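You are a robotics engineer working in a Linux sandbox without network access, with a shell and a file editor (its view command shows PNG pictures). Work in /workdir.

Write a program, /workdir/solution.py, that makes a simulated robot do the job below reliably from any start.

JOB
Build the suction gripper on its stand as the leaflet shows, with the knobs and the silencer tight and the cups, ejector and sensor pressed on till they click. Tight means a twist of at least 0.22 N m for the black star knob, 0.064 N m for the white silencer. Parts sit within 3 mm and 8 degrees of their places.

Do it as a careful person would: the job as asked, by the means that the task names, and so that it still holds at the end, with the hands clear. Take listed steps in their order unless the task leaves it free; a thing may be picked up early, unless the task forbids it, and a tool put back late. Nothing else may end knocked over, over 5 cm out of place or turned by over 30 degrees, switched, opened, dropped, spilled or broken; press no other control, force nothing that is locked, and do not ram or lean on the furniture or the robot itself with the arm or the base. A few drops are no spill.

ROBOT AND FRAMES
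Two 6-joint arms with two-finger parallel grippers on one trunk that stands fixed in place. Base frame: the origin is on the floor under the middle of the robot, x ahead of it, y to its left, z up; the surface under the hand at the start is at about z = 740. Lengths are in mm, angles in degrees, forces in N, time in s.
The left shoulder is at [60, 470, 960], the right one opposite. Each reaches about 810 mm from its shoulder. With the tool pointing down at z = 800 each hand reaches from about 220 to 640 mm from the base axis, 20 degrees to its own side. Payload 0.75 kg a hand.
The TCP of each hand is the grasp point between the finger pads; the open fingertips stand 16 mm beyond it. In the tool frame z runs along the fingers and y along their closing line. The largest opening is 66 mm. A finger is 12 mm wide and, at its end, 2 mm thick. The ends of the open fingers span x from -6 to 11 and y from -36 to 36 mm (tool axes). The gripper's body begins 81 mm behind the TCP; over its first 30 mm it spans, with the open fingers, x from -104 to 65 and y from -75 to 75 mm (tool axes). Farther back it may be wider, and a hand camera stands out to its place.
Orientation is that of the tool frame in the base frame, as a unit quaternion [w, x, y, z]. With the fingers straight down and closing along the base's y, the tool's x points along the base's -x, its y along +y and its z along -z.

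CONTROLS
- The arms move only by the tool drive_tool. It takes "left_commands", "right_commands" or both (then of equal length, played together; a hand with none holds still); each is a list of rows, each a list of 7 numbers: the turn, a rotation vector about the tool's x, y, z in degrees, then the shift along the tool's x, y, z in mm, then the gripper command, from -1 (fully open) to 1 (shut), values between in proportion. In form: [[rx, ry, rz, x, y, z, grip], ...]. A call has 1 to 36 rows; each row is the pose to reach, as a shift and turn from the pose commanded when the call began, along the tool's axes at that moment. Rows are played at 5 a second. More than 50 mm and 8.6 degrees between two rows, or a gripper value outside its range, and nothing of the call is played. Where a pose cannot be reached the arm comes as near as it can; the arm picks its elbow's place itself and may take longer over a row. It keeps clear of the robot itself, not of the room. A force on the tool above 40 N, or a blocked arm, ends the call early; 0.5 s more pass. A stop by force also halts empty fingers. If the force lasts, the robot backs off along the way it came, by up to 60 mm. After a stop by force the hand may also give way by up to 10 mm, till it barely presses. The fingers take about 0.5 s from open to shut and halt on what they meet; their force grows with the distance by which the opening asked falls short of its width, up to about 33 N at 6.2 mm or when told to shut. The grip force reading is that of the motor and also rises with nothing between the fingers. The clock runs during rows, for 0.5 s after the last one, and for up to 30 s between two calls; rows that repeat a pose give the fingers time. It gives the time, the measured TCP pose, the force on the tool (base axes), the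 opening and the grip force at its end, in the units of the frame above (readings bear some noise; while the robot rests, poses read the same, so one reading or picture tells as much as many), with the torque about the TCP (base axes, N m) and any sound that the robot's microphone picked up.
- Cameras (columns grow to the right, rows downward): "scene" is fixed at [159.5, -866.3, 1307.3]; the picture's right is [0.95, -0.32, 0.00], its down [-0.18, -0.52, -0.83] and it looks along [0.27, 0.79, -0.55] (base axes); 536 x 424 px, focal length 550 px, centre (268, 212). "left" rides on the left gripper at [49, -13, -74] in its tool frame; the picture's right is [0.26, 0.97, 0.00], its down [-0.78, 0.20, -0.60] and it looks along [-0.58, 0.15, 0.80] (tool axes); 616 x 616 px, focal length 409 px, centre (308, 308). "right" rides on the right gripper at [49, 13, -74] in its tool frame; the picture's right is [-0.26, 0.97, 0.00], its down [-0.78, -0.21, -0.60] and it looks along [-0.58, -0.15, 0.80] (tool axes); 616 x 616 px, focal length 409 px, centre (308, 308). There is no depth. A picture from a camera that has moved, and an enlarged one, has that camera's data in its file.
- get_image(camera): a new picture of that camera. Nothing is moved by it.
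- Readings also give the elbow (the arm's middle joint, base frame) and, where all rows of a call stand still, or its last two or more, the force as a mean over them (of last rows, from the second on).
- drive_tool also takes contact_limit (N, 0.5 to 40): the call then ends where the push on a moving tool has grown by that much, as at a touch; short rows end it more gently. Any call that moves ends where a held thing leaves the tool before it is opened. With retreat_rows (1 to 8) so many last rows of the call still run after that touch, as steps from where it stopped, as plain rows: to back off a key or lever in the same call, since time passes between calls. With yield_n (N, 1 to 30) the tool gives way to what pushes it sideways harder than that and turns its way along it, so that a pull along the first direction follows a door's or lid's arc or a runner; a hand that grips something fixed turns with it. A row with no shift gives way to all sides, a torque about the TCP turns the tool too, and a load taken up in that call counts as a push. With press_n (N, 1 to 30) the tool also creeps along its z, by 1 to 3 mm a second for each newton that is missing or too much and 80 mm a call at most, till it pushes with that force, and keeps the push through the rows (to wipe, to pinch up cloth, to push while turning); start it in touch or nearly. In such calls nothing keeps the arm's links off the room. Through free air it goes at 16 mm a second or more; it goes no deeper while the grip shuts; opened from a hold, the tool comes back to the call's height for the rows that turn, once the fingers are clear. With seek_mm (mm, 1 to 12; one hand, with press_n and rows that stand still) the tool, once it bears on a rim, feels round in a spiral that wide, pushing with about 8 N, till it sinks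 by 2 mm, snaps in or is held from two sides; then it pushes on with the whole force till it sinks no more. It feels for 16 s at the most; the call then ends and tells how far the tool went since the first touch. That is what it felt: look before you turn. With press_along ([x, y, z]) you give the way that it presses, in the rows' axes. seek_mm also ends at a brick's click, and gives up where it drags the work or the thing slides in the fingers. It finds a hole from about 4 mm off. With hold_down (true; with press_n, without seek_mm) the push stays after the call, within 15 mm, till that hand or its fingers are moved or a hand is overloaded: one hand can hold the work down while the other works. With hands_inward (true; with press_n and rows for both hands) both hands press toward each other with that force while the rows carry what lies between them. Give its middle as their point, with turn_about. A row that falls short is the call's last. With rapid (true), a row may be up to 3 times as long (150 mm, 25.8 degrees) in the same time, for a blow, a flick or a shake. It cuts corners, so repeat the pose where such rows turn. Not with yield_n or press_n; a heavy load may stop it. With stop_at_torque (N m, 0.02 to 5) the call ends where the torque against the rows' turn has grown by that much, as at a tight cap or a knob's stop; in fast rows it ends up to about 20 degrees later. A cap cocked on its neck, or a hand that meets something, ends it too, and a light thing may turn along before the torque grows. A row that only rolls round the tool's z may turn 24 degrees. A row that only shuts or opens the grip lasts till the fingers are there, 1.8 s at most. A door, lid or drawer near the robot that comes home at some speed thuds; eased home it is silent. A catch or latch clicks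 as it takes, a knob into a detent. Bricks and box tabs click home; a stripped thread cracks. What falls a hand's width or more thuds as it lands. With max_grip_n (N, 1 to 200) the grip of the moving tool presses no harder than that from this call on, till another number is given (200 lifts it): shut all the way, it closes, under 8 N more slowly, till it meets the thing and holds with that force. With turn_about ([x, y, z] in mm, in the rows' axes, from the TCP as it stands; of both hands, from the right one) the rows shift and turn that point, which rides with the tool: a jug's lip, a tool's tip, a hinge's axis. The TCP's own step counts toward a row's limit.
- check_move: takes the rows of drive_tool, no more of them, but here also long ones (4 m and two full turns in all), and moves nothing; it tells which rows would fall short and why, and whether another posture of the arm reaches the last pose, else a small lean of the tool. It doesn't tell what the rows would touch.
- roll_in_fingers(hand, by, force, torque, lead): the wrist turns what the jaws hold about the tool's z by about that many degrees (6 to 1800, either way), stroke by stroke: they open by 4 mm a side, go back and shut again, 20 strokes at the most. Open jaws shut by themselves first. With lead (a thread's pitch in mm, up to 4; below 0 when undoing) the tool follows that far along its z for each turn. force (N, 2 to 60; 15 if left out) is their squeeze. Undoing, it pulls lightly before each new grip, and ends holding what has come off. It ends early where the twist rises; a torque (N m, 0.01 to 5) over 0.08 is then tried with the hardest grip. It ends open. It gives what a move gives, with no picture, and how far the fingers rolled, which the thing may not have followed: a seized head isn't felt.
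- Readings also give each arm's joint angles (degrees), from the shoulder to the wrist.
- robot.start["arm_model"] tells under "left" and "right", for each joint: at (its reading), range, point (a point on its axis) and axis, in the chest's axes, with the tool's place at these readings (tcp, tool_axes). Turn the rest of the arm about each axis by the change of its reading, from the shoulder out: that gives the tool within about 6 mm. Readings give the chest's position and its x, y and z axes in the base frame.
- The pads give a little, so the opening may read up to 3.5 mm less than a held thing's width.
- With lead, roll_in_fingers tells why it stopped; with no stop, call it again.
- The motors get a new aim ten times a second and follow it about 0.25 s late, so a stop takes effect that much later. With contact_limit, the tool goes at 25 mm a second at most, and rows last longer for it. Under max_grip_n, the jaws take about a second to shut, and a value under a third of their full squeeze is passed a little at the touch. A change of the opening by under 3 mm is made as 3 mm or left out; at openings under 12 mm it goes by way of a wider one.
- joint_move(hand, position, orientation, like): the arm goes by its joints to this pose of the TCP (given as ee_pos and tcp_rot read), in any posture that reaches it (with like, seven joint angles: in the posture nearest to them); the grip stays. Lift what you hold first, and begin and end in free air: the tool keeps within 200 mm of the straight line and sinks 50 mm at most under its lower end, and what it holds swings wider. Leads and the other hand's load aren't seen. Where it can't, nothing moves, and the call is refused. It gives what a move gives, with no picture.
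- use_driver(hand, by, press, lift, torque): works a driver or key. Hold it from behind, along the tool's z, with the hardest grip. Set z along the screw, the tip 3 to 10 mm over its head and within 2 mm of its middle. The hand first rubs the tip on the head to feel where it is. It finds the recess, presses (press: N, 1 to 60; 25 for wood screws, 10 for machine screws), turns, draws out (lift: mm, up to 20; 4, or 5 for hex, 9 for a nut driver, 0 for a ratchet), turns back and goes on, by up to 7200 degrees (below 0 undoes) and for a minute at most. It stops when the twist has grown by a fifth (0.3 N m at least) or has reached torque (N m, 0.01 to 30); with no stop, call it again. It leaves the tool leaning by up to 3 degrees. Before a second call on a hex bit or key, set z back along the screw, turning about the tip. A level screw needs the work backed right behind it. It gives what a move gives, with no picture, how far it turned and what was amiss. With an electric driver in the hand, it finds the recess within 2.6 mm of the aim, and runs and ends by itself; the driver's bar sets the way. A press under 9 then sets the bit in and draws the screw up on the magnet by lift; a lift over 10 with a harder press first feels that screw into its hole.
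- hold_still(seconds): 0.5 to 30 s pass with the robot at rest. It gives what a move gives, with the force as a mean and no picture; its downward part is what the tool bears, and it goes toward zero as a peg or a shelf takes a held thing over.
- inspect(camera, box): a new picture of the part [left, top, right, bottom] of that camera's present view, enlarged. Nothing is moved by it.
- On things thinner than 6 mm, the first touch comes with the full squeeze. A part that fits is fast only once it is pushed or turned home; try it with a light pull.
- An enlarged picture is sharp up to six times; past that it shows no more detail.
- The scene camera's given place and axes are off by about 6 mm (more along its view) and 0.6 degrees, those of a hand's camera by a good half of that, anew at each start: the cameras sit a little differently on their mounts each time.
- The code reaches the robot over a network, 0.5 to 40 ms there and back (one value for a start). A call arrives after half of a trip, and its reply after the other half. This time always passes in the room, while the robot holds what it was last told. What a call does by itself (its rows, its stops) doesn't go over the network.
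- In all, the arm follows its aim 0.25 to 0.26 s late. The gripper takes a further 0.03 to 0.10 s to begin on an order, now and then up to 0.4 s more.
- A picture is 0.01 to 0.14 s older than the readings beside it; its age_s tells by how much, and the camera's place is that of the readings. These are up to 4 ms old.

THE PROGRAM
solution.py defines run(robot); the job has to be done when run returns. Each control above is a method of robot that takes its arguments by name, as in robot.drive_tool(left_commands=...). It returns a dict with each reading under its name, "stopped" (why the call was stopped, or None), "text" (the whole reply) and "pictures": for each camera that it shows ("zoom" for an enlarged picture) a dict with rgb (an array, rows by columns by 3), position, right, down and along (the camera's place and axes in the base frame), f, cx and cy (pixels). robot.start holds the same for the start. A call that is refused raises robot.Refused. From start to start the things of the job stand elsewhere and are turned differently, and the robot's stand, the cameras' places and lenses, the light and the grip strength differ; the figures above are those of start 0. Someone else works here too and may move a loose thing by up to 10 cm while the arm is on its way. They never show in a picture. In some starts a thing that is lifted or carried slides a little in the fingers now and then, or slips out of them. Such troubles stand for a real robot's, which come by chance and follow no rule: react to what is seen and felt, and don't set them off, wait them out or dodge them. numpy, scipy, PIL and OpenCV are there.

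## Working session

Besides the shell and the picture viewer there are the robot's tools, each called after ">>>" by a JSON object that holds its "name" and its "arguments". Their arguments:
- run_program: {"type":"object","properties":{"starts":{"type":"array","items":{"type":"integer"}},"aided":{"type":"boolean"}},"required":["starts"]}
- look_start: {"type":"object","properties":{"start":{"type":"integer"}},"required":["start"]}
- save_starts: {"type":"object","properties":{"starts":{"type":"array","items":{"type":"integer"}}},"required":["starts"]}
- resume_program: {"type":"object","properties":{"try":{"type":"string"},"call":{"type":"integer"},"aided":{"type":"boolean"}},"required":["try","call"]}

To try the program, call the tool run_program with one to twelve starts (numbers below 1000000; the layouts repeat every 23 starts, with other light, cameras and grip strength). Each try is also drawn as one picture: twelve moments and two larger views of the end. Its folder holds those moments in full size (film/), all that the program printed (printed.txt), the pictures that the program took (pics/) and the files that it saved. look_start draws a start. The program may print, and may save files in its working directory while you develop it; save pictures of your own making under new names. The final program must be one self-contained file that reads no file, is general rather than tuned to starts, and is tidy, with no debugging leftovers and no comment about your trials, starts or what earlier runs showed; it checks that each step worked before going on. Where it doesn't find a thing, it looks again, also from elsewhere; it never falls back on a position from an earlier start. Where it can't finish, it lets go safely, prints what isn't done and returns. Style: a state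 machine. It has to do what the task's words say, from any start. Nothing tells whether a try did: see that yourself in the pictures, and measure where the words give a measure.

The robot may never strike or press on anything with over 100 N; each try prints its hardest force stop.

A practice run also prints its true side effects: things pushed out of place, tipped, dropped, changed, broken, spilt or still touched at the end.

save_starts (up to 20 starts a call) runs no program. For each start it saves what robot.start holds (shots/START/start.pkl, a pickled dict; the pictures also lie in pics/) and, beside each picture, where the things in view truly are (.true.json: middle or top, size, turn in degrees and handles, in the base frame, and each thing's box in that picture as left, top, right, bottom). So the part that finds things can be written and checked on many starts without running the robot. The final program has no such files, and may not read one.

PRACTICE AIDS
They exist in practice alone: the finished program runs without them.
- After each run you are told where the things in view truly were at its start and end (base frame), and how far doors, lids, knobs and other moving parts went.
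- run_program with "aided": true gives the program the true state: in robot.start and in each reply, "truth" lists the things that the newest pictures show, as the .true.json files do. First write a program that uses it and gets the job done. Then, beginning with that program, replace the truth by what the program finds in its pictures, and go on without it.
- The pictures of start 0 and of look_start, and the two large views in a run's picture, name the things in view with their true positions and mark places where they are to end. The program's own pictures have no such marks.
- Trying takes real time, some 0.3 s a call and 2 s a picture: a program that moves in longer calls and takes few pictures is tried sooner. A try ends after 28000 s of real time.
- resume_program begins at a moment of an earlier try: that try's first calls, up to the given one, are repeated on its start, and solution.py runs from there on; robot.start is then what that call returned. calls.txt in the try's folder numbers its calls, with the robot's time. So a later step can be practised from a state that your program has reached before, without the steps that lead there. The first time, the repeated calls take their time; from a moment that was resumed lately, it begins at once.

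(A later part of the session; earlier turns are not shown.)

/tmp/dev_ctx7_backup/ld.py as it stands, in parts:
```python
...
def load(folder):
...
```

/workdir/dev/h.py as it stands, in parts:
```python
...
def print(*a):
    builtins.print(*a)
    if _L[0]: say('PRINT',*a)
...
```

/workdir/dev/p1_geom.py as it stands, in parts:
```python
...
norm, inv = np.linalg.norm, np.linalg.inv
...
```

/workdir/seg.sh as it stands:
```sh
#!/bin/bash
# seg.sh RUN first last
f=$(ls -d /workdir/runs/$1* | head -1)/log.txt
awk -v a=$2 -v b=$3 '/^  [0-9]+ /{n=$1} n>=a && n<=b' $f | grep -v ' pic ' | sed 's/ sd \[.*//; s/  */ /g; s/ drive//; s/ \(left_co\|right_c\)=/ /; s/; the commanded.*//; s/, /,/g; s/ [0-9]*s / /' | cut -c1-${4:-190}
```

View /workdir/runs/037_start15/film.png

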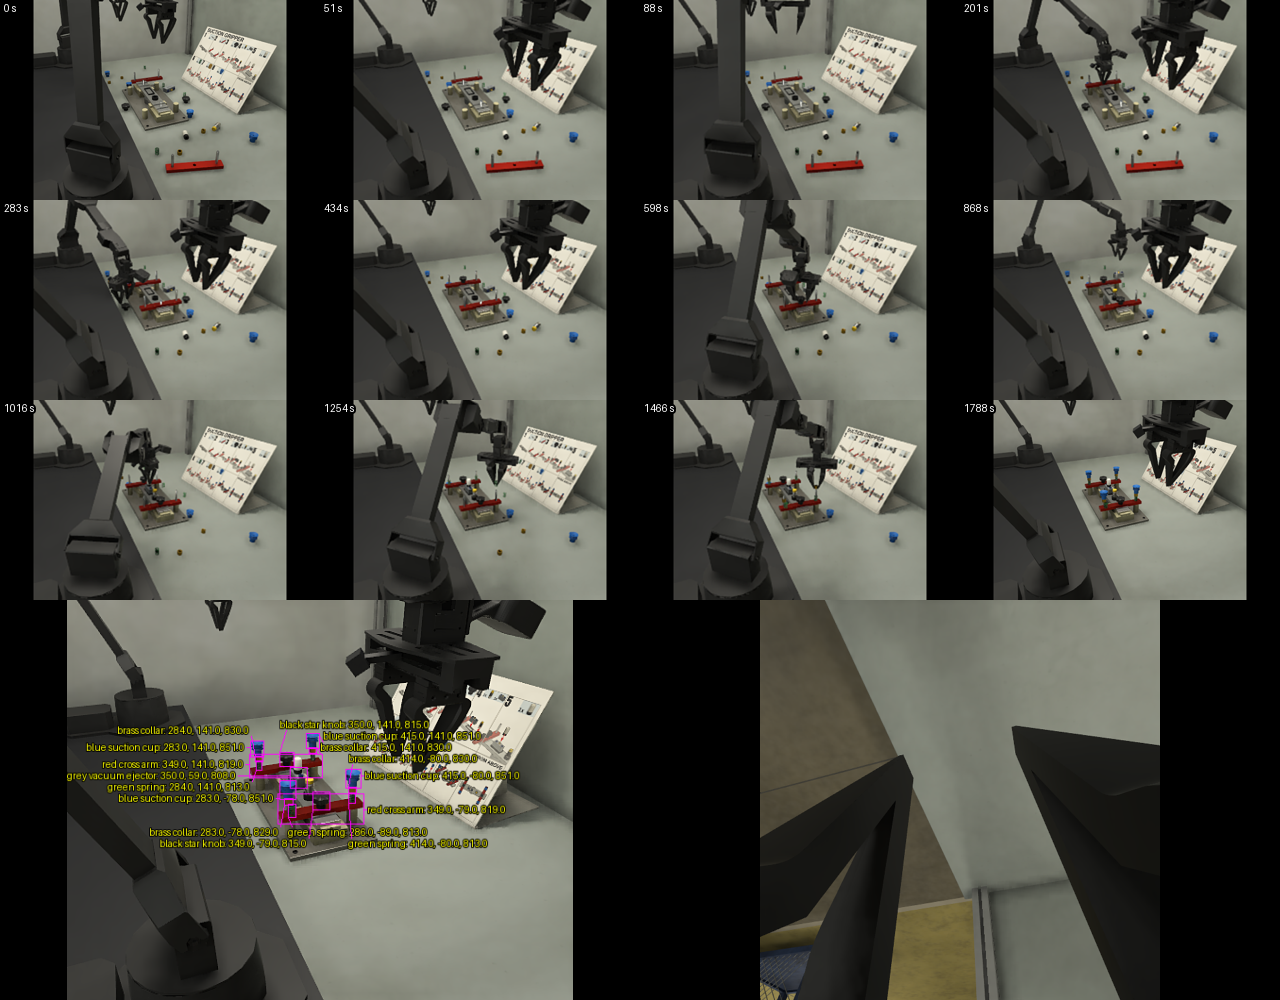

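```bash
cd /workdir; cat > tr.py <<'E'
"""tr.py RUN from to name : true places over time"""
import sys,pickle,numpy as np
rec=pickle.load(open(f'/workdir/runs/{sys.argv[1]}/rec.pkl','rb'))[0];last=None
for n,k,r in rec:
    if int(sys.argv[2])<=n<=int(sys.argv[3]) and r.get('truth'):
        cur=[(t['name'][:12],*np.round(t['centre']).astype(int).tolist(),t.get('tilt')) for t in r['truth'] if sys.argv[4] in t['name'] and (len(sys.argv)<6 or np.hypot(t['centre'][0]-float(sys.argv[5]),t['centre'][1]-float(sys.argv[6]))<float(sys.argv[7]))]
        if cur!=last: print(n,k[:5],cur)
        last=cur
E
python3 tr.py 037_start15 615 730 spring 285 -80 40; ./seg.sh 037_start15 615 659 170 | grep -v "^ *\(drift\|stand sup\)"
```

```text
615 drive []
640 drive [('green spring', 288, -79, 878, 1)]
642 drive [('green spring', 285, -79, 866, 0)]
643 drive [('green spring', 283, -79, 868, 1)]
645 drive [('green spring', 285, -80, 869, 1)]
646 drive [('green spring', 284, -80, 868, 1)]
648 drive [('green spring', 284, -82, 859, 1)]
650 drive [('green spring', 289, -90, 827, 19)]
651 drive [('green spring', 289, -90, 824, 19)]
652 drive [('green spring', 290, -90, 825, 19)]
653 drive [('green spring', 286, -89, 813, 0)]
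680 drive [('green spring', 285, -89, 813, 0)]
 615 r 3 p[259.9,-282.8,762.9] F[0.03,-0.76,3.47] M[-0.08,0.09,0.06] w27.0 g0.0 
 616 r 2 max_gri=200 p[259.0,-282.5,762.4] F[-0.75,-1.16,4.24] M[-0.08,0.02,-0.02] w11.2 g32.5 
 closed 11.20 [ 0. -0.2 0.7 -0.9 0.3 -0.1]
 617 r 7 p[259.4,-281.6,791.2] F[-1.16,-0.68,-5.63] M[0.08,-0.09,-0.08] w11.2 g33.0 
align right near spring @617
 618 r 30 p[417.1,-79.1,887.7] F[1.53,1.59,3.02] M[-0.07,0.1,-0.02] w11.2 g33.1 
 load sup 0.85 n 39 err 0.44
 in hand [ 0.1 -0.3 0. 0.8 -0.2 0.5]
 base sup 1.00 n 190 err 0.33
 base [-0.1 -0. -0.5 1.2 -0. -0.2]
 OFFSET [-0.6 0.3 61.2] [-0.1 -0.2 0. ]
 620 r 9 p[417.4,-79.6,875.6] F[3.19,2.58,2.72] M[-0.15,0.03,0.16] w11.2 g33.5 
 load sup 0.91 n 41 err 0.53
 in hand [ 0.3 -0.7 0. 0.6 -0.3 0.8]
 base sup 0.99 n 204 err 0.47
 base [-0.1 0.1 -0.7 1.2 -0.1 -0.3]
 OFFSET [-0.1 -0.1 48.9] [-0.1 -0.6 0. ]
insert right near spring @621
 622 r 5 p[417.7,-79.0,868.6] F[1.91,1.42,3.3] M[-0.11,0.02,0.0] w11.2 g32.8 
 load sup 0.95 n 42 err 0.46
 in hand [ 0.5 -0.9 0.1 0.6 -0.3 0.8]
 base sup 0.99 n 215 err 0.50
 base [-0.2 0.1 -0.7 1.2 -0.1 -0.5]
 OFFSET [ 0.5 0.6 42.2] [-0. -1. 0.]
 624 r 11 p[417.9,-79.0,827.9] F[1.94,1.59,3.58] M[-0.09,0.04,0.04] w11.2 g32.9 
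 625 r 3 p[417.8,-78.8,826.1] F[1.57,1.68,3.77] M[-0.08,0.02,-0.02] w11.2 g33.0 
 insert miss [ 0.2 0.9 -0.4]
release right near spring @625
 626 r 3 p[417.8,-79.1,825.8] F[0.9,-0.2,-2.7] M[0.04,-0.14,-0.01] w11.2 g33.3 
 627 r 2 p[417.3,-79.1,826.0] F[0.4,0.13,-2.33] M[0.07,-0.1,-0.01] w21.2 g0.1 
 628 r 7 p[418.2,-78.2,856.9] F[-0.62,-0.23,-5.29] M[0.05,-0.12,0.03] w21.2 g0.0 
verify right near spring @628
 base sup 0.98 n 243 err 0.45
 base [-0.2 0.1 -0.6 1.1 -0.2 -0.6]
 seated sup 0.79 n 31 err 0.25
 VERIFY [-0.1 -0. -0. -0. 0.1 -0. ]
choose right near spring @629
approach right far spring @629
 630 r 29 p[282.7,-470.5,1076.8] F[5.85,1.51,4.0] M[-0.06,0.12,-0.08] w21.2 g0.0 
 631 l 36 p[512.2,99.4,899.7] F[-9.5,8.4,-0.7] M[0.04,0.12,0.08] w66.0 g0.1 
 632 l 13 p[505.7,55.4,866.8] F[-10.23,9.98,0.57] M[0.07,0.0,-0.01] w66.0 g0.1 
 part sup 0.83 n 30 err 0.33
 moved [-0. -0. -2.9 0.1 0.1 -0.3]
grasp right far spring @633
 move left lean -15 w 13 [27.0,21.0] pad [2.5 0. 7.5] cost 1.09 seated True at [516.3 44.2 750.4]
 634 l 11 p[516.3,43.0,792.0] F[-10.34,10.59,2.34] M[0.04,0.12,-0.07] w27.0 g0.1 
 part sup 0.87 n 48 err 0.44
 moved [-0. -0. -2.3 0.6 -0.1 -0.8]
 636 l 9 p[518.3,43.9,783.3] F[0.01,0.77,3.25] M[0.16,0.02,-0.08] w27.0 g0.1 
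 637 l 7 p[517.9,44.1,762.3] F[-9.2,9.17,2.66] M[0.06,0.1,-0.05] w27.0 g0.0 
 638 l 2 max_gri=200 p[518.0,44.0,762.2] F[-8.02,8.15,2.92] M[0.04,0.08,-0.05] w11.6 g32.7 
 closed 11.60 [ 0.2 0.7 -0.3 1.3 0.1 0.7]
 639 l 7 p[517.9,44.3,790.4] F[6.24,-5.15,-5.14] M[-0.02,0.01,-0.08] w11.6 g32.7 
align right far spring @639
 640 l 27 p[287.2,-78.5,888.5] F[0.98,-0.8,3.15] M[0.09,0.09,-0.09] w11.6 g32.6 
 load sup 1.00 n 47 err 0.46
 in hand [-0.1 -0.7 0.1 -2.7 0.3 0.3]
 base sup 0.56 n 127 err 0.63
 base [-0. -0.2 0.5 -0.2 2. -0. ]
 OFFSET [ 4.6 0.1 62.5] [ 0. -1.2 0. ]
 642 l 9 p[284.3,-78.0,876.5] F[1.38,-1.52,2.83] M[0.16,-0.05,-0.15] w11.6 g32.6 
 643 l 10 p[282.3,-78.7,878.6] F[1.21,-0.61,3.1] M[0.18,0.02,-0.07] w11.6 g33.2 
 load sup 0.93 n 42 err 0.40
 in hand [-0.1 -0.9 0.1 -2.7 0.4 0.5]
 base sup 0.58 n 118 err 0.59
 base [-0. -0.1 0.7 -0.4 2.3 0.1]
 OFFSET [-1.1 0.4 52.8] [ 0. -0.2 0. ]
 645 l 10 p[284.3,-78.7,878.7] F[0.91,-0.89,3.31] M[0.12,-0.01,-0.11] w11.6 g32.8 
 646 l 10 p[283.6,-79.1,878.1] F[0.99,-0.49,3.29] M[0.14,-0.03,-0.08] w11.6 g32.8 
 load sup 0.95 n 42 err 0.35
 in hand [-0.2 -1. 0.1 -2.7 0.4 0.4]
 base sup 0.60 n 125 err 0.59
 base [ 0. -0.1 0.7 -0.2 2.2 0.1]
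 OFFSET [ 0.5 -0.3 52.3] [-0. -0.1 0. ]
insert right far spring @647
 648 l 7 p[283.6,-80.9,869.1] F[2.16,-4.9,7.5] M[0.23,0.08,-0.03] w11.4 g33.4 
 load sup 0.90 n 35 err 0.31
 in hand [-0.2 -0.9 0.2 -2.6 0.3 0.3]
 base sup 0.72 n 114 err 0.47
 base [-0. -0.1 -0.2 -0. -0.8 -0. ]
 OFFSET [ 0. -5.2 43.1] [-0.5 -0.1 0. ]
 650 l 11 p[289.3,-87.9,835.7] F[4.86,-10.42,5.91] M[0.06,0.04,0.07] w11.2 g33.3 
 651 l 3 p[289.5,-87.9,832.7] F[5.03,-9.32,5.78] M[0.03,0.06,0.02] w11.2 g32.8 
 insert miss [ 5.4 -12.2 6.5]
release right far spring @651
 652 l 3 p[289.6,-88.1,833.2] F[-1.6,5.7,-2.7] M[-0.09,-0.07,0.02] w11.2 g32.9 
 653 l 2 p[289.7,-88.7,833.3] F[1.09,-2.11,-0.88] M[0.14,0.05,-0.03] w21.2 g0.1 
 654 l 6 p[289.3,-88.3,854.0] F[1.17,-1.34,-5.03] M[-0.09,-0.04,-0.05] w21.2 g0.1 
verify right far spring @654
 base sup 0.71 n 129 err 0.36
 base [-0. 0. -0.4 0.3 1.8 0.1]
 seated sup 0.45 n 22 err 0.53
 VERIFY [ 0. 0.1 0.1 -0. -0.2 0.9]
 656 l 12 p[286.1,-49.9,928.8] F[5.89,-13.84,-0.09] M[0.09,-0.05,0.09] w21.2 g0.1 
 base sup 0.81 n 104 err 0.44
 base [-0. 0.1 -0.5 0.5 -1.3 -0.1]
 seated sup 0.15 n 4 err 0.32
 VERIFY [-0. 0. -0. 0. 0.1 -0.2]
 658 l 22 p[291.9,-67.0,933.1] F[-6.02,13.84,-1.73] M[-0.03,-0.04,0.1] w21.2 g0.1 
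 base sup 0.52 n 56 err 0.61
 base [ 0. -0.1 0.8 1.3 1.1 0.1]
 seated sup 0.58 n 11 err 0.64
 VERIFY [ 0. 0.2 -0. 0.5 -0.1 -0. ]
choose right far spring @659
approach right far collar @659
```

```bash
cd /workdir; python3 dev/vn.py 037_start15 s=500 647 649 655 659
```

```text
(no output)
```

View /workdir/m.png

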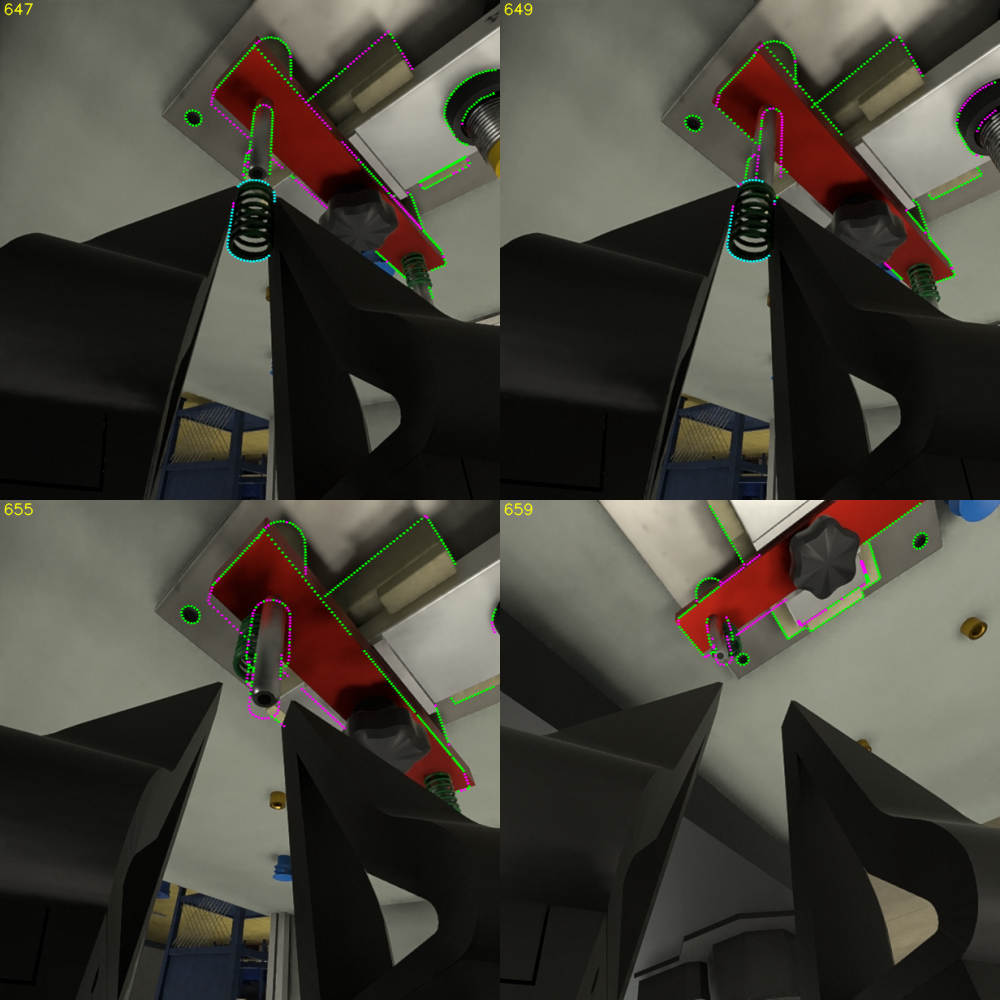

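```bash
cd /workdir/dev; cat p2_vision.py; cat rp.py
```

```text
# ---------------------------------------------------------------- edges in pictures

# Look of each material: red against green, yellow against blue, brightness.
LOOKS = {
    "table": (-0.04, 0.0, 0.0), "metal": (0.0, -0.02, 0.0), "steel": (0.0, 0.0, 0.0),
    "cream": (0.0, 0.17, 0.0), "brass": (0.25, 0.75, 0.0), "yellow": (0.2, 0.75, 0.0),
    "red": (1.2, 0.5, 0.0), "blue": (-0.45, -0.85, 0.0), "navy": (-0.05, -0.6, 0.0), "green": (-0.6, 0.1, 0.0),
    "grey": (0.0, -0.11, 0.0), "white": (0.0, 0.0, 0.15), "black": (0.0, 0.0, -0.4), "unknown": (0.0, 0.0, 0.0),
}


def edge_strength(change, contrast):
    """How much a change of look across an edge (0 to 1) speaks for an edge with the expected contrast."""
    expected = (change * contrast).sum(-1) / np.maximum((contrast ** 2).sum(-1), 0.02)
    return np.maximum(np.tanh(expected / 0.3), 0.6 * np.tanh(norm(change, axis=-1) / 0.05) * (expected > -0.1))


class View:
    """A picture with its optics; points are given in the camera's frame."""

    def __init__(self, picture, gains=(1.0, 1.0, 1.0)):
        self.rgb = picture["rgb"]
        self.f = float(picture["f"])
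        self.centre = np.array([picture["cx"], picture["cy"]]) - 0.5
        self.read = pose(picture["position"], nearest_rotation([picture[k] for k in ("right", "down", "along")]))
        self.size = np.array(self.rgb.shape[1::-1])
        self.balance(gains)

    def balance(self, gains):
        self.colour = cv2.GaussianBlur(self.rgb.astype(np.float32), (0, 0), 0.7) * np.float32(gains)
        red, green, blue = cv2.split(self.colour)
        self.light = (red + green + blue) / 3
        level = self.light + 18
        self.looks = cv2.merge([(red - green) / level, ((red + green) / 2 - blue) / level, 0.3 * np.log(level)])

    def project(self, points):
        points = np.asarray(points, float)
        return self.centre + self.f * points[..., :2] / np.maximum(points[..., 2:], 1.0)

    def rays(self, pixels):
        pixels = np.asarray(pixels, float)
        return np.concatenate([(pixels - self.centre) / self.f, np.ones(pixels.shape[:-1] + (1,))], axis=-1)

    def inside(self, pixels, margin=0.0):
        return np.all((pixels >= margin) & (pixels <= self.size - 1 - margin), axis=-1)

    def sample(self, image, pixels):
        pixels = np.float32(pixels)
        return cv2.remap(image, pixels[..., 0], pixels[..., 1], cv2.INTER_LINEAR, borderMode=cv2.BORDER_REPLICATE)

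    def strips(self, image, pixels, normals, offsets):
        """The image along each normal, averaged over a strip three pixels wide."""
        lines = pixels[:, None] + offsets[None, :, None] * normals[:, None]
        tangents = (normals[:, ::-1] * (1, -1))[:, None]
        return sum(self.sample(image, lines + side * tangents) for side in (-1, 0, 1)) / 3

    def cast(self, bodies, pixels):
        """Index of the first solid behind each pixel (-1 for none), counted through the (solids, pose) bodies."""
        rays = self.rays(pixels)
        depth, hit, index = np.full(len(rays), np.inf), np.full(len(rays), -1), -1
        for solids, place in bodies:
            eye, local = inv(place)[:3, 3], rays @ place[:3, :3]
            for solid in solids:
                index += 1
                corners = apply(place, solid.corners)
                if corners[:, 2].max() < 2:
                    continue
                near = np.arange(len(rays))
                if corners[:, 2].min() > 2:
                    outline = self.project(corners)
                    near = np.flatnonzero(np.all((pixels >= outline.min(0)) & (pixels <= outline.max(0)), axis=1))
                if not len(near):
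                    continue
                slope = local[near] @ solid.planes[:, :3].T
                crossing = -(solid.planes[:, :3] @ eye + solid.planes[:, 3]) / np.where(slope == 0, 1e-12, slope)
                enter = np.where(slope < 0, crossing, 0).max(1)
                leave = np.where(slope >= 0, crossing, np.inf).min(1)
                first = (enter < leave) & (enter < depth[near])
                depth[near[first]], hit[near[first]] = enter[first], index
        return hit

    def outline(self, bodies, spacing=5.0):
        """Visible outline points of the first body: place in that body, normal in the picture, expected contrast."""
        solids, place = bodies[0]
        points, normals, owners, sources = [], [], [], []
        for index, solid in enumerate(solids):
            corners = apply(place, solid.corners)
            pixels = self.project(corners)
            outside = np.any(pixels.max(0) < 0) or np.any(pixels.min(0) > self.size)
            if outside or corners[:, 2].min() < 15 or solid.material == "unknown":
                continue
            start = cv2.convexHull(np.float32(pixels), returnPoints=False).ravel()
            end = np.roll(start, -1)
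            sides = pixels[end] - pixels[start]
            reached = np.r_[0, np.cumsum(norm(sides, axis=1))]
            count = max(8, int(reached[-1] / spacing))
            along = (np.arange(count) + 0.5) * reached[-1] / count
            side = np.searchsorted(reached, along) - 1
            share = ((along - reached[side]) / (reached[side + 1] - reached[side]))[:, None]
            points.append(solid.corners[start[side]] * (1 - share) + solid.corners[end[side]] * share)
            normals.append(unit(sides[side][:, ::-1] * (1, -1)))
            owners.append(np.full(count, index))
            sources.append(np.c_[np.full(count, index), start[side], end[side], share])
        if not points:
            return np.zeros((0, 3)), np.zeros((0, 2)), np.zeros((0, 3))
        points, normals, owners, sources = map(np.concatenate, (points, normals, owners, sources))
        pixels = self.project(apply(place, points))
        keep = self.inside(pixels, 4)
        points, normals, owners, pixels, sources = (a[keep] for a in (points, normals, owners, pixels, sources))
        offsets = (-0.6, -1.8, 0.6, 2.5)
        hits = self.cast(bodies, np.vstack([pixels + d * normals for d in offsets])).reshape(len(offsets), -1)
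        names = np.array([s.material for group, _ in bodies for s in group] + ["table"])
        looks = np.array([LOOKS[name] for name in names])
        contrast = looks[hits[0]] - looks[hits[2]]
        keep = (hits[0] == owners) & (names[hits[0]] == names[hits[1]]) & (names[hits[2]] == names[hits[3]])
        inner, outer = names[hits[0]], names[hits[2]]
        keep &= ((norm(contrast, axis=1) > 0.09) | (inner == "steel")) & (inner != outer) & (outer != "unknown")
        self.sources = sources[keep]
        return points[keep], normals[keep], contrast[keep]

    def edges(self, pixels, normals, contrast, reach):
        """Offset along each normal to the likeliest edge, and how clear that edge is."""
        offsets = np.arange(-reach - 1.5, reach + 1.51, 0.5)
        looks = self.strips(self.looks, pixels, normals, offsets)
        strength = edge_strength(looks[:, :-4] - looks[:, 4:], contrast[:, None])
        peaks = (strength[:, 1:-1] >= strength[:, :-2]) & (strength[:, 1:-1] >= strength[:, 2:])
        strength, offsets = strength[:, 1:-1] * peaks, offsets[3:-3]
        best, rows = (strength * (1 - 0.4 * (offsets / reach) ** 2)).argmax(1), np.arange(len(pixels))
        clarity, found = np.clip((strength[rows, best] - 0.15) / 0.5, 0, 1), offsets[best]
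        # Plain colours mix evenly across an edge, so they place it without bias.
        colours = self.strips(self.colour, pixels + found[:, None] * normals, normals, np.arange(-2.5, 2.51, 0.5))
        profile = np.einsum("ijk,ik->ij", colours, unit(colours[:, 1] - colours[:, -2]))
        drop = profile[:, :-2] - profile[:, 2:]
        best = drop[:, 1:-1].argmax(1) + 1
        before, top, after = drop[rows, best - 1], drop[rows, best], drop[rows, best + 1]
        fine = np.clip(0.5 * (before - after) / np.minimum(before - 2 * top + after, -1e-6), -0.5, 0.5)
        return found + 0.5 * (best - 4 + fine), clarity

    def slide(self, bodies, reach):
        """Moves the first body across the line of sight, by up to reach pixels, to where its outline fits best."""
        place = bodies[0][1]
        points, normals, contrast = self.outline(bodies, 4.0)
        if len(points) < 8:
            return place, 0.0
        points, normals, contrast = (a[::len(points) // 120 + 1] for a in (points, normals, contrast))
        seen = apply(place, points)
        steps = np.arange(-(reach // 1.5), reach // 1.5 + 1) * 1.5
        moves = np.stack(np.meshgrid(steps, steps), axis=-1).reshape(-1, 2)
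        pixels, across = self.project(seen)[:, None] + moves, 1.3 * normals[:, None]
        change = self.sample(self.looks, pixels - across) - self.sample(self.looks, pixels + across)
        merit = edge_strength(change, contrast[:, None]).mean(0) * (1 - 0.1 * (norm(moves, axis=1) / reach) ** 2)
        best = merit.argmax()
        return shift(*moves[best] * seen[:, 2].mean() / self.f) @ place, float(merit[best])


class Fit:
    """Pose of a body in the camera's frame, refined from a guess by the edges of its outline.

    spread is the guess's uncertainty about and along the axes of the frame `axes` (given in the body).
    """

    def __init__(self, view, solids, guess, spread, others=(), reaches=(6, 3, 2), axes=np.eye(4), start=None, spacing=4.0):
        prior = np.diag(1 / np.square(np.asarray(spread, float)))
        self.place, self.information = guess if start is None else start, prior
        self.count, self.support, self.error = 0, 0.0, np.inf
        for reach in reaches:
            points, normals, contrast = view.outline([(solids, self.place), *others], spacing)
            self.expected = len(points)
            if len(points) < 8:
                return
            pixels = view.project(apply(self.place, points))
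            offsets, clarity = view.edges(pixels, normals, contrast, reach)
            targets = (pixels * normals).sum(1) + offsets
            local = apply(inv(axes), points)
            for scale in np.geomspace(max(reach / 2, 0.6), max(reach / 6, 0.6), 5):
                frame = self.place @ axes
                seen = apply(frame, local)
                miss = targets - (view.project(seen) * normals).sum(1)
                slope = np.c_[normals, -(normals * seen[:, :2]).sum(1) / seen[:, 2]] * view.f / seen[:, 2:]
                slope = slope @ frame[:3, :3]
                slope = np.c_[np.radians(np.cross(local, slope)), slope]
                weight = 0.6 * clarity / (1 + (miss / scale) ** 2) ** 2 / (1 + scale ** 2)
                self.information = prior + (slope.T * weight) @ slope
                pull = prior @ step_vector(inv(guess @ axes) @ frame)
                change = np.linalg.solve(self.information, slope.T @ (weight * miss) - pull)
                self.place = frame @ step(change) @ inv(axes)
        good = (clarity > 0.3) & (abs(miss) < 1.3)
        weight = np.where(norm(contrast, axis=1) > 0.09, 1.0, np.where(good, 0.5, 0.1))  # bare steel may not show at all
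        self.count, self.support = int(good.sum()), float(np.average(good, weights=weight))
        self.error = float(np.sqrt(np.mean(miss[good] ** 2))) if good.any() else np.inf
        self.marks = points, normals, targets, good

    @property
    def spread(self):
        return np.sqrt(np.diag(np.linalg.inv(self.information)))


def track(view, solids, guess, spread, others, axes=np.eye(4), reach=8.0, variants=(np.eye(4),)):
    """The best fit of a body within reach (in mm) of a guess, or of variants of it given in the frame `axes`."""
    fits = []
    for variant in variants:
        start = guess @ axes @ variant @ inv(axes)
        slid, _ = view.slide([(solids, start), *others], reach * view.f / (guess @ axes)[2, 3])
        for begin in (slid, start) if variant is variants[0] else (slid,):
            fits.append(Fit(view, solids, guess, spread, others, (9, 5, 3, 2), axes, begin))
            if fits[-1].support > 0.88 and len(variants) == 1:
                return fits[-1]
    return max(fits, key=lambda fit: fit.support - 0.2 * min(fit.error, 2))


def on_its_hole(view, place):
    """A cross arm's pose, moved along the line of sight to its far end until its hole lies where the red is palest."""
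    spots = np.array(list(itertools.product(np.arange(-3.5, 3.6, 0.15), np.arange(-1.5, 1.6, 0.15), [BAR - 0.5])))
    circle = np.array([turn(angle * EZ)[:, 0] for angle in range(0, 360, 10)])
    red, green, blue = cv2.split(view.colour + 5)
    inner, outer = (view.sample(np.log(red / (green + blue)), view.project(apply(place, spots[:, None] + radius * circle)))
                    for radius in (4.3, 5.1))
    merits = np.tanh((outer - inner) / 0.25).mean(1)
    hole, sight = apply(place, [(0, 0, BAR - 0.5), spots[merits.argmax()]])
    end = max(apply(place, [(PIN_X, 0, BAR), (-PIN_X, 0, BAR)]), key=norm)
    share = np.linalg.lstsq(np.c_[sight, end], hole, rcond=None)[0][0]
    return shift(*share * sight - hole) @ place if merits.max() > 0.5 else place
"""offline replay of a recorded run"""
from dv import *
exec(compile(open(os.path.dirname(os.path.abspath(__file__))+'/h.py').read(),'h.py','exec'))
np.set_printoptions(precision=2,suppress=True,linewidth=170)
def folder(run): return run if '/' in run else sorted(glob.glob(f'/workdir/runs/{run}*'))[0]
class Replay:
    class Refused(Exception): pass
    def __init__(s,run):
        s.dir=folder(run);s.start=pickle.load(open(s.dir+'/start.pkl','rb'));s.rec={n:(k,r) for n,k,r in pickle.load(open(s.dir+'/rec.pkl','rb'))[0]};s.n=0
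        fs=sorted((f for f in glob.glob(s.dir+'/pics/*.png') if not f.split('/')[-1].startswith('000')),key=lambda f:int(f.split('/')[-1].split('_')[0]))
        have=[(n,c) for n,(_,r) in s.rec.items() for c in r.get('pictures',{})];s.files=dict(zip(have,fs[len(fs)-len(have):]))
    def reply(s,n):
        r=dict(s.rec[n][1]);r['pictures']={c:dict(p,rgb=np.array(Image.open(s.files[n,c]).convert('RGB'))) for c,p in r.get('pictures',{}).items()};return r
    def __getattr__(s,k):
        def call(**kw):
            s.n+=1;assert s.rec[s.n][0]==k,(s.n,k,s.rec[s.n][0]);return s.reply(s.n)
        return call
    def job(s,n,state='*'):
        """the job at the last checkpoint at or before call n"""
        fs=glob.glob(s.dir+f'/ck_*_{state}.pkl');f=max((f for f in fs if int(f.split('ck_')[1].split('_')[0])<=n),key=lambda f:(int(f.split('ck_')[1].split('_')[0]),os.path.getmtime(f)))
        job,s.state=_load(f,s);s.n=_N[0];return job
    def view(s,job,n):
        side=list(s.rec[n][1]['pictures'])[0];arm=job.arms[side=='right']
        m=max(k for k in s.rec if k<n and 'clock' in s.rec[k][1]);arm.take(s.rec[m][1]);v=HandView(arm,s.reply(n)['pictures'][side]);v.truth=s.rec[n][1].get('truth');return v
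```

```bash
cd /workdir; cat > dev/t59.py <<'E'
"""error of measured offsets against the truth, for parts on pins"""
import sys,glob,re,pickle,numpy as np
np.set_printoptions(precision=1,suppress=True,linewidth=170)
def nums(s): return [float(x) for x in re.findall(r'-?\d+\.?\d*(?:e-?\d+)?',s)]
rows=[]
for d in sorted(glob.glob(f'/workdir/runs/{sys.argv[1]}*')):
    rec={n:r for n,k,r in pickle.load(open(d+'/rec.pkl','rb'))[0]}
    n=0;st=''
    for l in open(d+'/log.txt'):
        t=l.strip()
        if not l.startswith(' '): st=t.split()[0];kind=t.split()[-2]
        elif re.match(r'\d+ pic',t): n=int(t.split()[0])
        elif t.startswith('base sup'): bs=nums(t)[:2]
        elif t.startswith('load sup'): ls=nums(t)[:2]
        elif t.startswith('OFFSET') and kind in('spring','collar','cup'):
            v=np.array(nums(t)[:3]);T=rec[n].get('truth') or rec[n-1].get('truth') or []
            parts=[x for x in T if kind in x['name'] and x['centre'][2]>850 and abs(x['centre'][2]-v[2]-dict(spring=813,collar=830,cup=851)[kind])<4 ]
            arms=[x for x in T if 'cross' in x['name']]
            if v[2]<4 or len(parts)!=1 or not arms: continue
            p=np.array(parts[0]['centre'][:2])
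            pins=[np.array(a['centre'][:2])+s*66*np.array([np.sin(np.radians(a['yaw'])),-np.cos(np.radians(a['yaw']))]) for a in arms for s in(1,-1)]
            pin=min(pins,key=lambda q:np.linalg.norm(q-p))
            if np.linalg.norm(pin-p)<15: rows.append((d.split('/')[-1],n,kind,st,*(v[:2]-(p-pin)),*bs,*ls));ex=arms[0]
print(ex)
E=np.array([r[4:] for r in rows]);e=np.hypot(E[:,0],E[:,1]);print(len(e),np.percentile(e,[50,90,99]))
for lo,hi in((0,.6),(.6,.7),(.7,.8),(.8,.9),(.9,1.1)):
    m=(E[:,2]>=lo)&(E[:,2]<hi)
    if m.any(): print(lo,m.sum(),np.percentile(e[m],[50,90,100]))
for r,x in zip(rows,e):
    if x>1.9: print(*r[:4],np.array(r[4:]).round(2).tolist())
E
python3 dev/t59.py 037
```

```text
{'name': 'red cross arm', 'centre': [351.0, 90.0, 819.0], 'size': [26.0, 170.0, 58.0], 'yaw': 90.0, 'tilt': 0, 'foot_top_z': [790.0, 848.0]}
311 [1.3 2.8 4.7]
0 18 [1.1 1.6 3.2]
0.6 41 [1.3 1.8 2.9]
0.7 68 [1.5 2.7 3.6]
0.8 68 [1.3 3.3 3.9]
0.9 116 [1.2 2.8 6.4]
037_start0 681 spring align [1.49, 1.35, 0.91, 216.0, 0.79, 41.0]
037_start0 683 spring align [1.99, 0.25, 0.88, 220.0, 0.81, 42.0]
037_start0 685 spring align [1.89, 0.45, 0.83, 202.0, 0.79, 41.0]
037_start0 687 spring insert [2.19, 0.35, 0.91, 252.0, 0.79, 42.0]
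037_start0 803 cup align [-2.19, 0.25, 0.94, 58.0, 0.89, 57.0]
037_start0 805 cup align [-2.09, 0.25, 0.78, 47.0, 0.86, 54.0]
037_start0 807 cup insert [-2.29, -0.15, 0.8, 47.0, 0.88, 53.0]
037_start1 746 spring align [-0.4, -3.0, 0.7, 122.0, 0.81, 43.0]
037_start1 748 spring align [-0.2, -3.2, 0.7, 121.0, 0.83, 43.0]
037_start1 750 spring insert [-1.2, -2.5, 0.66, 106.0, 0.85, 45.0]
037_start1 768 collar align [-2.0, -0.6, 0.81, 67.0, 0.85, 39.0]
037_start1 771 collar align [-1.9, -1.3, 0.77, 56.0, 0.85, 39.0]
037_start1 773 collar align [-1.9, -0.6, 0.78, 58.0, 0.87, 39.0]
037_start1 802 collar insert [-2.1, 0.2, 0.74, 46.0, 0.93, 42.0]
037_start1 886 cup align [-2.0, -0.1, 0.96, 48.0, 0.77, 47.0]
037_start1 889 cup align [-2.1, 0.2, 0.92, 49.0, 0.81, 51.0]
037_start1 913 cup align [-1.8, -0.8, 0.81, 51.0, 0.88, 65.0]
037_start1 918 cup align [-2.5, -0.9, 0.95, 55.0, 0.97, 70.0]
037_start1 920 cup insert [-1.9, -1.0, 0.91, 53.0, 0.94, 62.0]
037_start11 612 spring align [2.59, 0.85, 0.91, 211.0, 0.92, 33.0]
037_start11 614 spring align [2.29, -0.05, 0.91, 200.0, 0.94, 32.0]
037_start11 616 spring insert [2.09, 0.05, 0.94, 215.0, 0.86, 31.0]
037_start11 657 spring align [1.81, 1.95, 0.63, 94.0, 0.93, 38.0]
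037_start11 661 spring align [1.51, 1.85, 0.7, 116.0, 0.92, 35.0]
037_start11 663 spring insert [1.01, 1.75, 0.75, 115.0, 0.95, 39.0]
037_start11 682 spring align [-1.01, -1.85, 0.91, 166.0, 0.76, 31.0]
037_start11 685 spring align [-0.41, -1.95, 0.95, 155.0, 0.76, 31.0]
037_start11 687 spring insert [-0.81, -2.35, 0.9, 147.0, 0.8, 32.0]
037_start12 564 spring align [-1.79, -0.65, 0.69, 62.0, 0.89, 33.0]
037_start12 600 spring align [2.0, -0.7, 0.71, 153.0, 0.84, 43.0]
037_start12 783 cup align [-2.79, -1.05, 0.86, 55.0, 0.98, 58.0]
037_start12 787 cup align [-2.59, 0.05, 0.94, 58.0, 0.93, 56.0]
037_start12 789 cup insert [-2.69, -0.45, 0.97, 62.0, 0.95, 54.0]
037_start12 791 cup insert [-2.69, 0.35, 0.96, 65.0, 0.81, 46.0]
037_start13 597 spring align [0.6, 2.8, 0.63, 130.0, 0.72, 28.0]
037_start13 647 spring align [2.4, 1.5, 0.97, 275.0, 0.92, 44.0]
037_start13 651 spring align [2.4, 1.5, 0.98, 317.0, 0.93, 40.0]
037_start13 653 spring insert [2.4, 1.8, 0.98, 386.0, 0.9, 44.0]
037_start13 672 collar align [-2.6, -0.3, 0.77, 63.0, 0.89, 40.0]
037_start13 676 collar align [-2.4, 0.2, 0.73, 48.0, 0.89, 39.0]
037_start13 811 cup align [-3.1, 0.3, 0.78, 39.0, 0.97, 71.0]
037_start13 815 cup align [-2.5, 0.4, 0.77, 41.0, 0.99, 76.0]
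037_start13 817 cup insert [-3.0, 0.1, 0.81, 43.0, 0.94, 60.0]
037_start15 623 spring insert [1.5, 1.6, 0.99, 215.0, 0.95, 42.0]
037_start15 649 spring insert [-1.0, -2.2, 0.72, 114.0, 0.9, 35.0]
037_start15 837 cup align [-2.21, -2.25, 0.34, 45.0, 0.74, 60.0]
037_start18 683 spring align [-2.2, 0.8, 0.79, 65.0, 0.83, 24.0]
037_start18 685 spring insert [-2.3, 1.0, 0.8, 60.0, 0.93, 25.0]
037_start18 708 spring align [0.99, -2.35, 0.98, 341.0, 0.77, 27.0]
037_start18 757 spring align [2.0, 1.9, 0.98, 266.0, 0.82, 40.0]
037_start18 759 spring align [2.0, 1.4, 0.98, 263.0, 0.82, 41.0]
037_start18 777 collar align [-2.5, -0.2, 0.84, 52.0, 0.97, 31.0]
037_start18 780 collar align [-2.5, 0.8, 0.82, 56.0, 0.97, 31.0]
037_start18 782 collar align [-2.7, -0.0, 0.87, 60.0, 0.91, 29.0]
037_start18 784 collar insert [-3.4, -0.2, 0.85, 56.0, 0.94, 32.0]
037_start18 786 collar insert [-3.2, 0.5, 0.8, 55.0, 0.97, 31.0]
037_start18 789 collar align [-3.0, -0.2, 0.88, 63.0, 0.94, 33.0]
037_start18 791 collar align [-3.7, -0.1, 0.83, 60.0, 0.88, 29.0]
037_start18 793 collar insert [-3.4, -0.4, 0.83, 57.0, 0.94, 30.0]
037_start18 795 collar insert [-3.5, -0.2, 0.86, 62.0, 0.97, 31.0]
037_start18 798 collar align [-3.7, -0.2, 0.82, 63.0, 0.94, 33.0]
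037_start18 801 collar align [-3.4, -0.8, 0.78, 54.0, 0.97, 32.0]
037_start18 803 collar insert [-3.9, -0.2, 0.84, 54.0, 0.94, 29.0]
037_start18 825 collar align [-1.9, -0.1, 0.75, 44.0, 0.92, 35.0]
037_start18 827 collar align [-1.7, -0.9, 0.77, 46.0, 0.92, 34.0]
037_start18 829 collar insert [-2.1, -0.9, 0.79, 46.0, 0.9, 35.0]
037_start18 893 cup align [-2.0, 0.1, 0.89, 51.0, 0.77, 41.0]
037_start18 898 cup insert [-3.1, 0.5, 0.96, 55.0, 0.81, 44.0]
037_start18 900 cup insert [-3.4, 0.0, 0.97, 59.0, 0.95, 52.0]
037_start18 903 cup align [-2.4, 0.4, 0.93, 57.0, 0.96, 55.0]
037_start18 906 cup align [-2.4, 0.1, 0.92, 58.0, 0.92, 44.0]
037_start18 908 cup insert [-3.9, 0.3, 0.95, 56.0, 0.98, 49.0]
037_start18 910 cup insert [-4.9, -0.2, 0.95, 61.0, 0.8, 44.0]
037_start18 913 cup align [-3.4, -0.7, 0.91, 53.0, 0.81, 47.0]
037_start18 915 cup align [-3.4, -0.7, 0.89, 58.0, 0.84, 48.0]
037_start18 917 cup insert [-4.1, -1.6, 0.95, 62.0, 0.96, 52.0]
037_start18 919 cup insert [-4.5, -1.6, 0.94, 67.0, 0.82, 47.0]
037_start18 922 cup align [-4.8, -2.4, 0.92, 56.0, 0.76, 47.0]
037_start18 925 cup align [-3.3, -1.5, 0.72, 54.0, 0.75, 45.0]
037_start18 927 cup insert [-3.3, -1.0, 0.75, 54.0, 0.81, 44.0]
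037_start18 929 cup insert [-3.2, -1.4, 0.75, 57.0, 0.79, 45.0]
037_start18 932 cup align [-5.7, -3.0, 0.91, 48.0, 0.95, 56.0]
037_start18 967 cup align [-2.3, -0.6, 0.92, 46.0, 0.9, 55.0]
037_start18 970 cup align [-1.9, -0.8, 0.92, 44.0, 0.92, 59.0]
037_start18 972 cup insert [-2.2, -0.5, 0.82, 42.0, 0.96, 55.0]
037_start18 977 cup align [-2.2, -0.4, 0.9, 47.0, 0.97, 60.0]
037_start18 980 cup align [-2.6, -0.1, 0.9, 45.0, 0.95, 56.0]
037_start18 982 cup insert [-2.4, 0.2, 0.82, 42.0, 0.91, 48.0]
037_start9 551 spring insert [2.0, -1.4, 0.96, 180.0, 0.84, 38.0]
```

```bash
cd /workdir; sed -n 95,253p dev/p1_geom.py; python3 dev/vn.py 037_start18 s=400 777 784 893 898 922 932
```

```text
class Solid:
    """A convex body of one material."""

    def __init__(self, material, corners):
        self.material = material
        self.corners = np.asarray(corners, float)
        self.hull = ConvexHull(self.corners)
        self.planes = np.unique(self.hull.equations.round(5), axis=0)


def surface(solids, spacing):
    """Points spread over the faces of solids."""
    points = [solid.corners for solid in solids]
    for solid in solids:
        for a, b, c in solid.corners[solid.hull.simplices]:
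            count = int(norm([b - a, c - a, c - b], axis=1).max() / spacing) + 1
            i, j = np.tril_indices(count + 1)
            points.append(a + (np.outer(i - j, b - a) + np.outer(j, c - a)) / count)
    points = np.vstack(points)
    return points[np.unique(np.floor(points / spacing), axis=0, return_index=True)[1]]


def box(material, xs, ys, zs):
    return Solid(material, [(x, y, z) for x in xs for y in ys for z in zs])


def chamfered(material, half_length, half_width, height, chamfer):
    extents = np.array([half_length, half_width, height / 2]) - chamfer * (1 - np.eye(3))
    return Solid(material, np.vstack([extents * signs for signs in itertools.product((1, -1), repeat=3)]) + height / 2 * EZ)


def round_solid(material, rings, centre=(0, 0), sides=24):
    """A solid of revolution through the given (radius, height) rings."""
    angles = np.arange(sides) * 2 * np.pi / sides
    circle = np.c_[np.cos(angles), np.sin(angles)] * 2 / (1 + np.cos(np.pi / sides))
    return Solid(material, np.vstack([np.c_[centre + r * circle, np.full(sides, z)] for r, z in rings]))


def rod(material, radius, bottom, top, centre=(0, 0), sides=24):
    return round_solid(material, [(radius, bottom), (radius, top)], centre, sides)


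def finger_tips(width, material="unknown"):
    """The tapered ends of both fingers in the tool frame."""
    tip = [(x, y, TIP[2]) for x in (-1.3, 8.5) for y in (0.1, 1.7)]
    root = [(x, y, -40.0) for x in (-21.7, 19.3) for y in (5.7, 26.3)]
    return [Solid(material, [(x, side * (width / 2 + y), z) for x, y, z in tip + root]) for side in (1, -1)]


def finger_roots(width):
    """The thick ends of both fingers, which hide the lower part of a hand camera's picture."""
    section = [(-24, -36), (19, -38), (27, -43), (31, -52), (28, -62), (-24, -78), (18, -78)]
    return [Solid("unknown", [(x, side * (width / 2 + y), z) for x, z in section for y in (5, 30)]) for side in (1, -1)]


FINGER = np.vstack([surface(finger_tips(0)[:1], 4.0), surface(finger_roots(0)[:1], 10.0)])
PALM = surface([box("unknown", (-24, 24), (-77, 77), (-112, -78)), box("unknown", (20, 66), (-24, 24), (-112, -79)),
                box("unknown", (41, 57), (-21, 21), (-80, -72)), box("unknown", (-106, -20), (-25, 25), (-145, -100)),
                rod("unknown", 42, -240, -112, sides=8)], 12.0)


def hand_points(width):
    """Points on the hand's surface in the tool frame."""
    finger = FINGER + (0, width / 2, 0)
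    return np.vstack([finger, finger * (1, -1, 1), PALM])


# ---------------------------------------------------------------- the stand and the parts

PLATE, BEAM = 11.0, 50.0  # tops of the stand's plate and of the beam, above the table
STUD_Y, PIN_X, FRAME_Y, RING_Y = 110.0, 66.0, 28.0, -46.0
BAR, PIN_TOP = 12.0, 58.0  # heights on a cross arm


def cradle_solids():
    solids = [box("metal", (-90, 90), (-180, 180), (3, PLATE)), rod("unknown", 32, PLATE, 35, sides=12)]
    for end in (1, -1):
        solids += [box("cream", (-35.8, 35.8), (end * 60.3, end * 159.7), (PLATE, 35)),
                   box("cream", (-20, 20), (end * 150.5, end * 159.7), (35, 44))]
        for side in (1, -1):
            solids += [rod("cream", 10.8, PLATE, BEAM - 1, (side * PIN_X, end * STUD_Y), 16),
                       rod("black", 4.8, PLATE, PLATE + 0.4, (side * 75, end * 165), 12),
                       box("cream", (side * 25.5, side * 35.8), (end * 60.3, end * 84.7), (35, 44))]
    return solids


def beam_solids():
    solids = [box("metal", (-24, 24), (-149, 149), (BEAM - 1.5, BEAM)), box("unknown", (-24, 24), (-149, 149), (35, BEAM - 1.5))]
    for end in (1, -1):
        solids += [rod("unknown", 4.2, BEAM, BEAM + 24, (0, end * STUD_Y), 8),
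                   box("black", (end * 11.8, end * 13.9), (FRAME_Y - 30.9, FRAME_Y + 30.9), (BEAM, BEAM + 5.5)),
                   box("black", (-13.9, 13.9), (FRAME_Y + end * 28.8, FRAME_Y + end * 30.9), (BEAM, BEAM + 5.5))]
        solids += [box("unknown", (-24, 24), end * STUD_Y + side * np.array([14.0, 18.5]), (BEAM, BEAM + 3)) for side in (1, -1)]
    for start in range(0, 360, 30):
        angles = np.radians([start, start + 15, start + 30])
        wall = [(13.4, a) for a in angles] + [(10.1, a) for a in angles[::2]]
        solids.append(Solid("black", [(r * np.cos(a), RING_Y + r * np.sin(a), z)
                                      for r, a in wall for z in (BEAM, BEAM + 12)]))
    return solids


def lobe(middle):
    """A sixth of a star knob's head."""
    rim = [(turn((0, 0, middle + angle))[:2, 0], 16.45 + 1.4 * np.cos(np.radians(6 * angle))) for angle in (-30, -13, -6, 0, 6, 13, 30)]
    corners = [(*way * (radius - less), z) for way, radius in rim for less, z in ((0.8, 14), (0, 14.7), (0, 23.7), (2.6, 26))]
    return Solid("black", corners + [(0, 0, 14), (0, 0, 26)])


CRADLE, ON_BEAM = cradle_solids(), beam_solids()  # the beam has a little play in its cradle
STAND = CRADLE + ON_BEAM
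SHEET = np.array([424.0, 300.0, 27.0])  # the leaflet's width and height, and how far it leans back
SHEET_RISE = SHEET[1] * np.array([np.sin(np.radians(SHEET[2])), 0, np.cos(np.radians(SHEET[2]))])
LEAFLET = [Solid("white", [corner + (0, side * SHEET[0] / 2, 0) for side in (1, -1)
                           for corner in (np.zeros(3), SHEET_RISE, SHEET_RISE * (1, 1, 0))])]

# Each part stands on the origin of its frame with z up, as it sits in the finished gripper.
SHAPES = {
    "arm": [box("red", (-84.7, 84.7), (-12.7, 12.7), (0, BAR))]
    + [round_solid("steel", [(3.95, BAR), (3.95, PIN_TOP - 1.3), (2.6, PIN_TOP)], (x, 0), 16) for x in (PIN_X, -PIN_X)],
    "knob": [rod("black", 9, 0, 14)] + [lobe(angle) for angle in range(0, 360, 60)],
    "sensor": [round_solid("steel", [(8, 0), (9, 1), (9, 36)]), round_solid("yellow", [(8.4, 36), (8.4, 43.3), (7.7, 44)])],
    "ejector": [chamfered("grey", 28, 11, 26, 0.8), round_solid("brass", [(3.7, 26), (3.7, 33.9), (2.5, 35)])]
    + [rod("navy", 5.5, 26, 29, (x, 0), 16) for x in (20, -20)],
    "silencer": [rod("black", 9, 0, 9.7), round_solid("white", [(8.9, 9.7), (8.9, 32.6), (7.5, 34)])],
    "spring": [rod("green", 6.5, 0, 22)],
    "collar": [rod("brass", 8, 0, 12)] + [rod("unknown", 4.6, z - 0.05, z + 0.05, sides=12) for z in (0, 12)],
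    "cup": [rod("blue", 8.9, 0, 12.4)] + [round_solid("blue", [(9, z - 3), (13.45, z), (9, z + 3)]) for z in (15.4, 21.5)]
    + [round_solid("blue", [(9, 23.5), (14.9, 28.5), (14.9, 29)])],
}
HEIGHTS = {kind: max(solid.corners[:, 2].max() for solid in solids) for kind, solids in SHAPES.items()}
SKINS = {kind: surface(solids, 4.0) for kind, solids in SHAPES.items()}
PERIODS = {"arm": 180, "ejector": 180}  # the other parts fit their seats however they are turned
REVERSIBLE = ("spring", "collar")


def squashed(kind, width, direction):
    """The solids of a part between fingers that close along a direction in the part; a cup gives under them."""
    if kind != "cup" or width > 25:
        return SHAPES[kind]
    warp = np.eye(3) - (28 - width) / 32 * np.outer(direction, direction)
    return [Solid(solid.material, solid.corners @ warp) for solid in SHAPES[kind]]


def nearest_twin(kind, place, like):
    """Of the poses that a part's symmetry makes alike, the one that is turned most nearly like another."""
    relative = inv(place) @ like
    yaw = heading((relative[0, 0] + relative[1, 1], relative[1, 0] - relative[0, 1]))
    return place @ spin(z=yaw - wrap(yaw, PERIODS[kind]) if kind in PERIODS else yaw)


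def resting(kind, tilt=(0, 0, 0)):
    """Pose of a part that rests on a level surface, with its middle above the origin."""
    place = spin(*tilt) @ shift(z=-HEIGHTS[kind] / 2)
    return shift(z=-min(apply(place, solid.corners)[:, 2].min() for solid in SHAPES[kind])) @ place


# The ways in which a part can rest besides standing upright.
TILTS = {"arm": [(101, 0, 0)], "ejector": [(90, 0, 0), (0, 90, 0)], "cup": [(0, 80, 0), (0, 180, 0)]}
RESTS = {kind: [resting(kind, tilt) for tilt in [(0, 0, 0)] + TILTS.get(kind, [(0, 90, 0)])] for kind in SHAPES}
```

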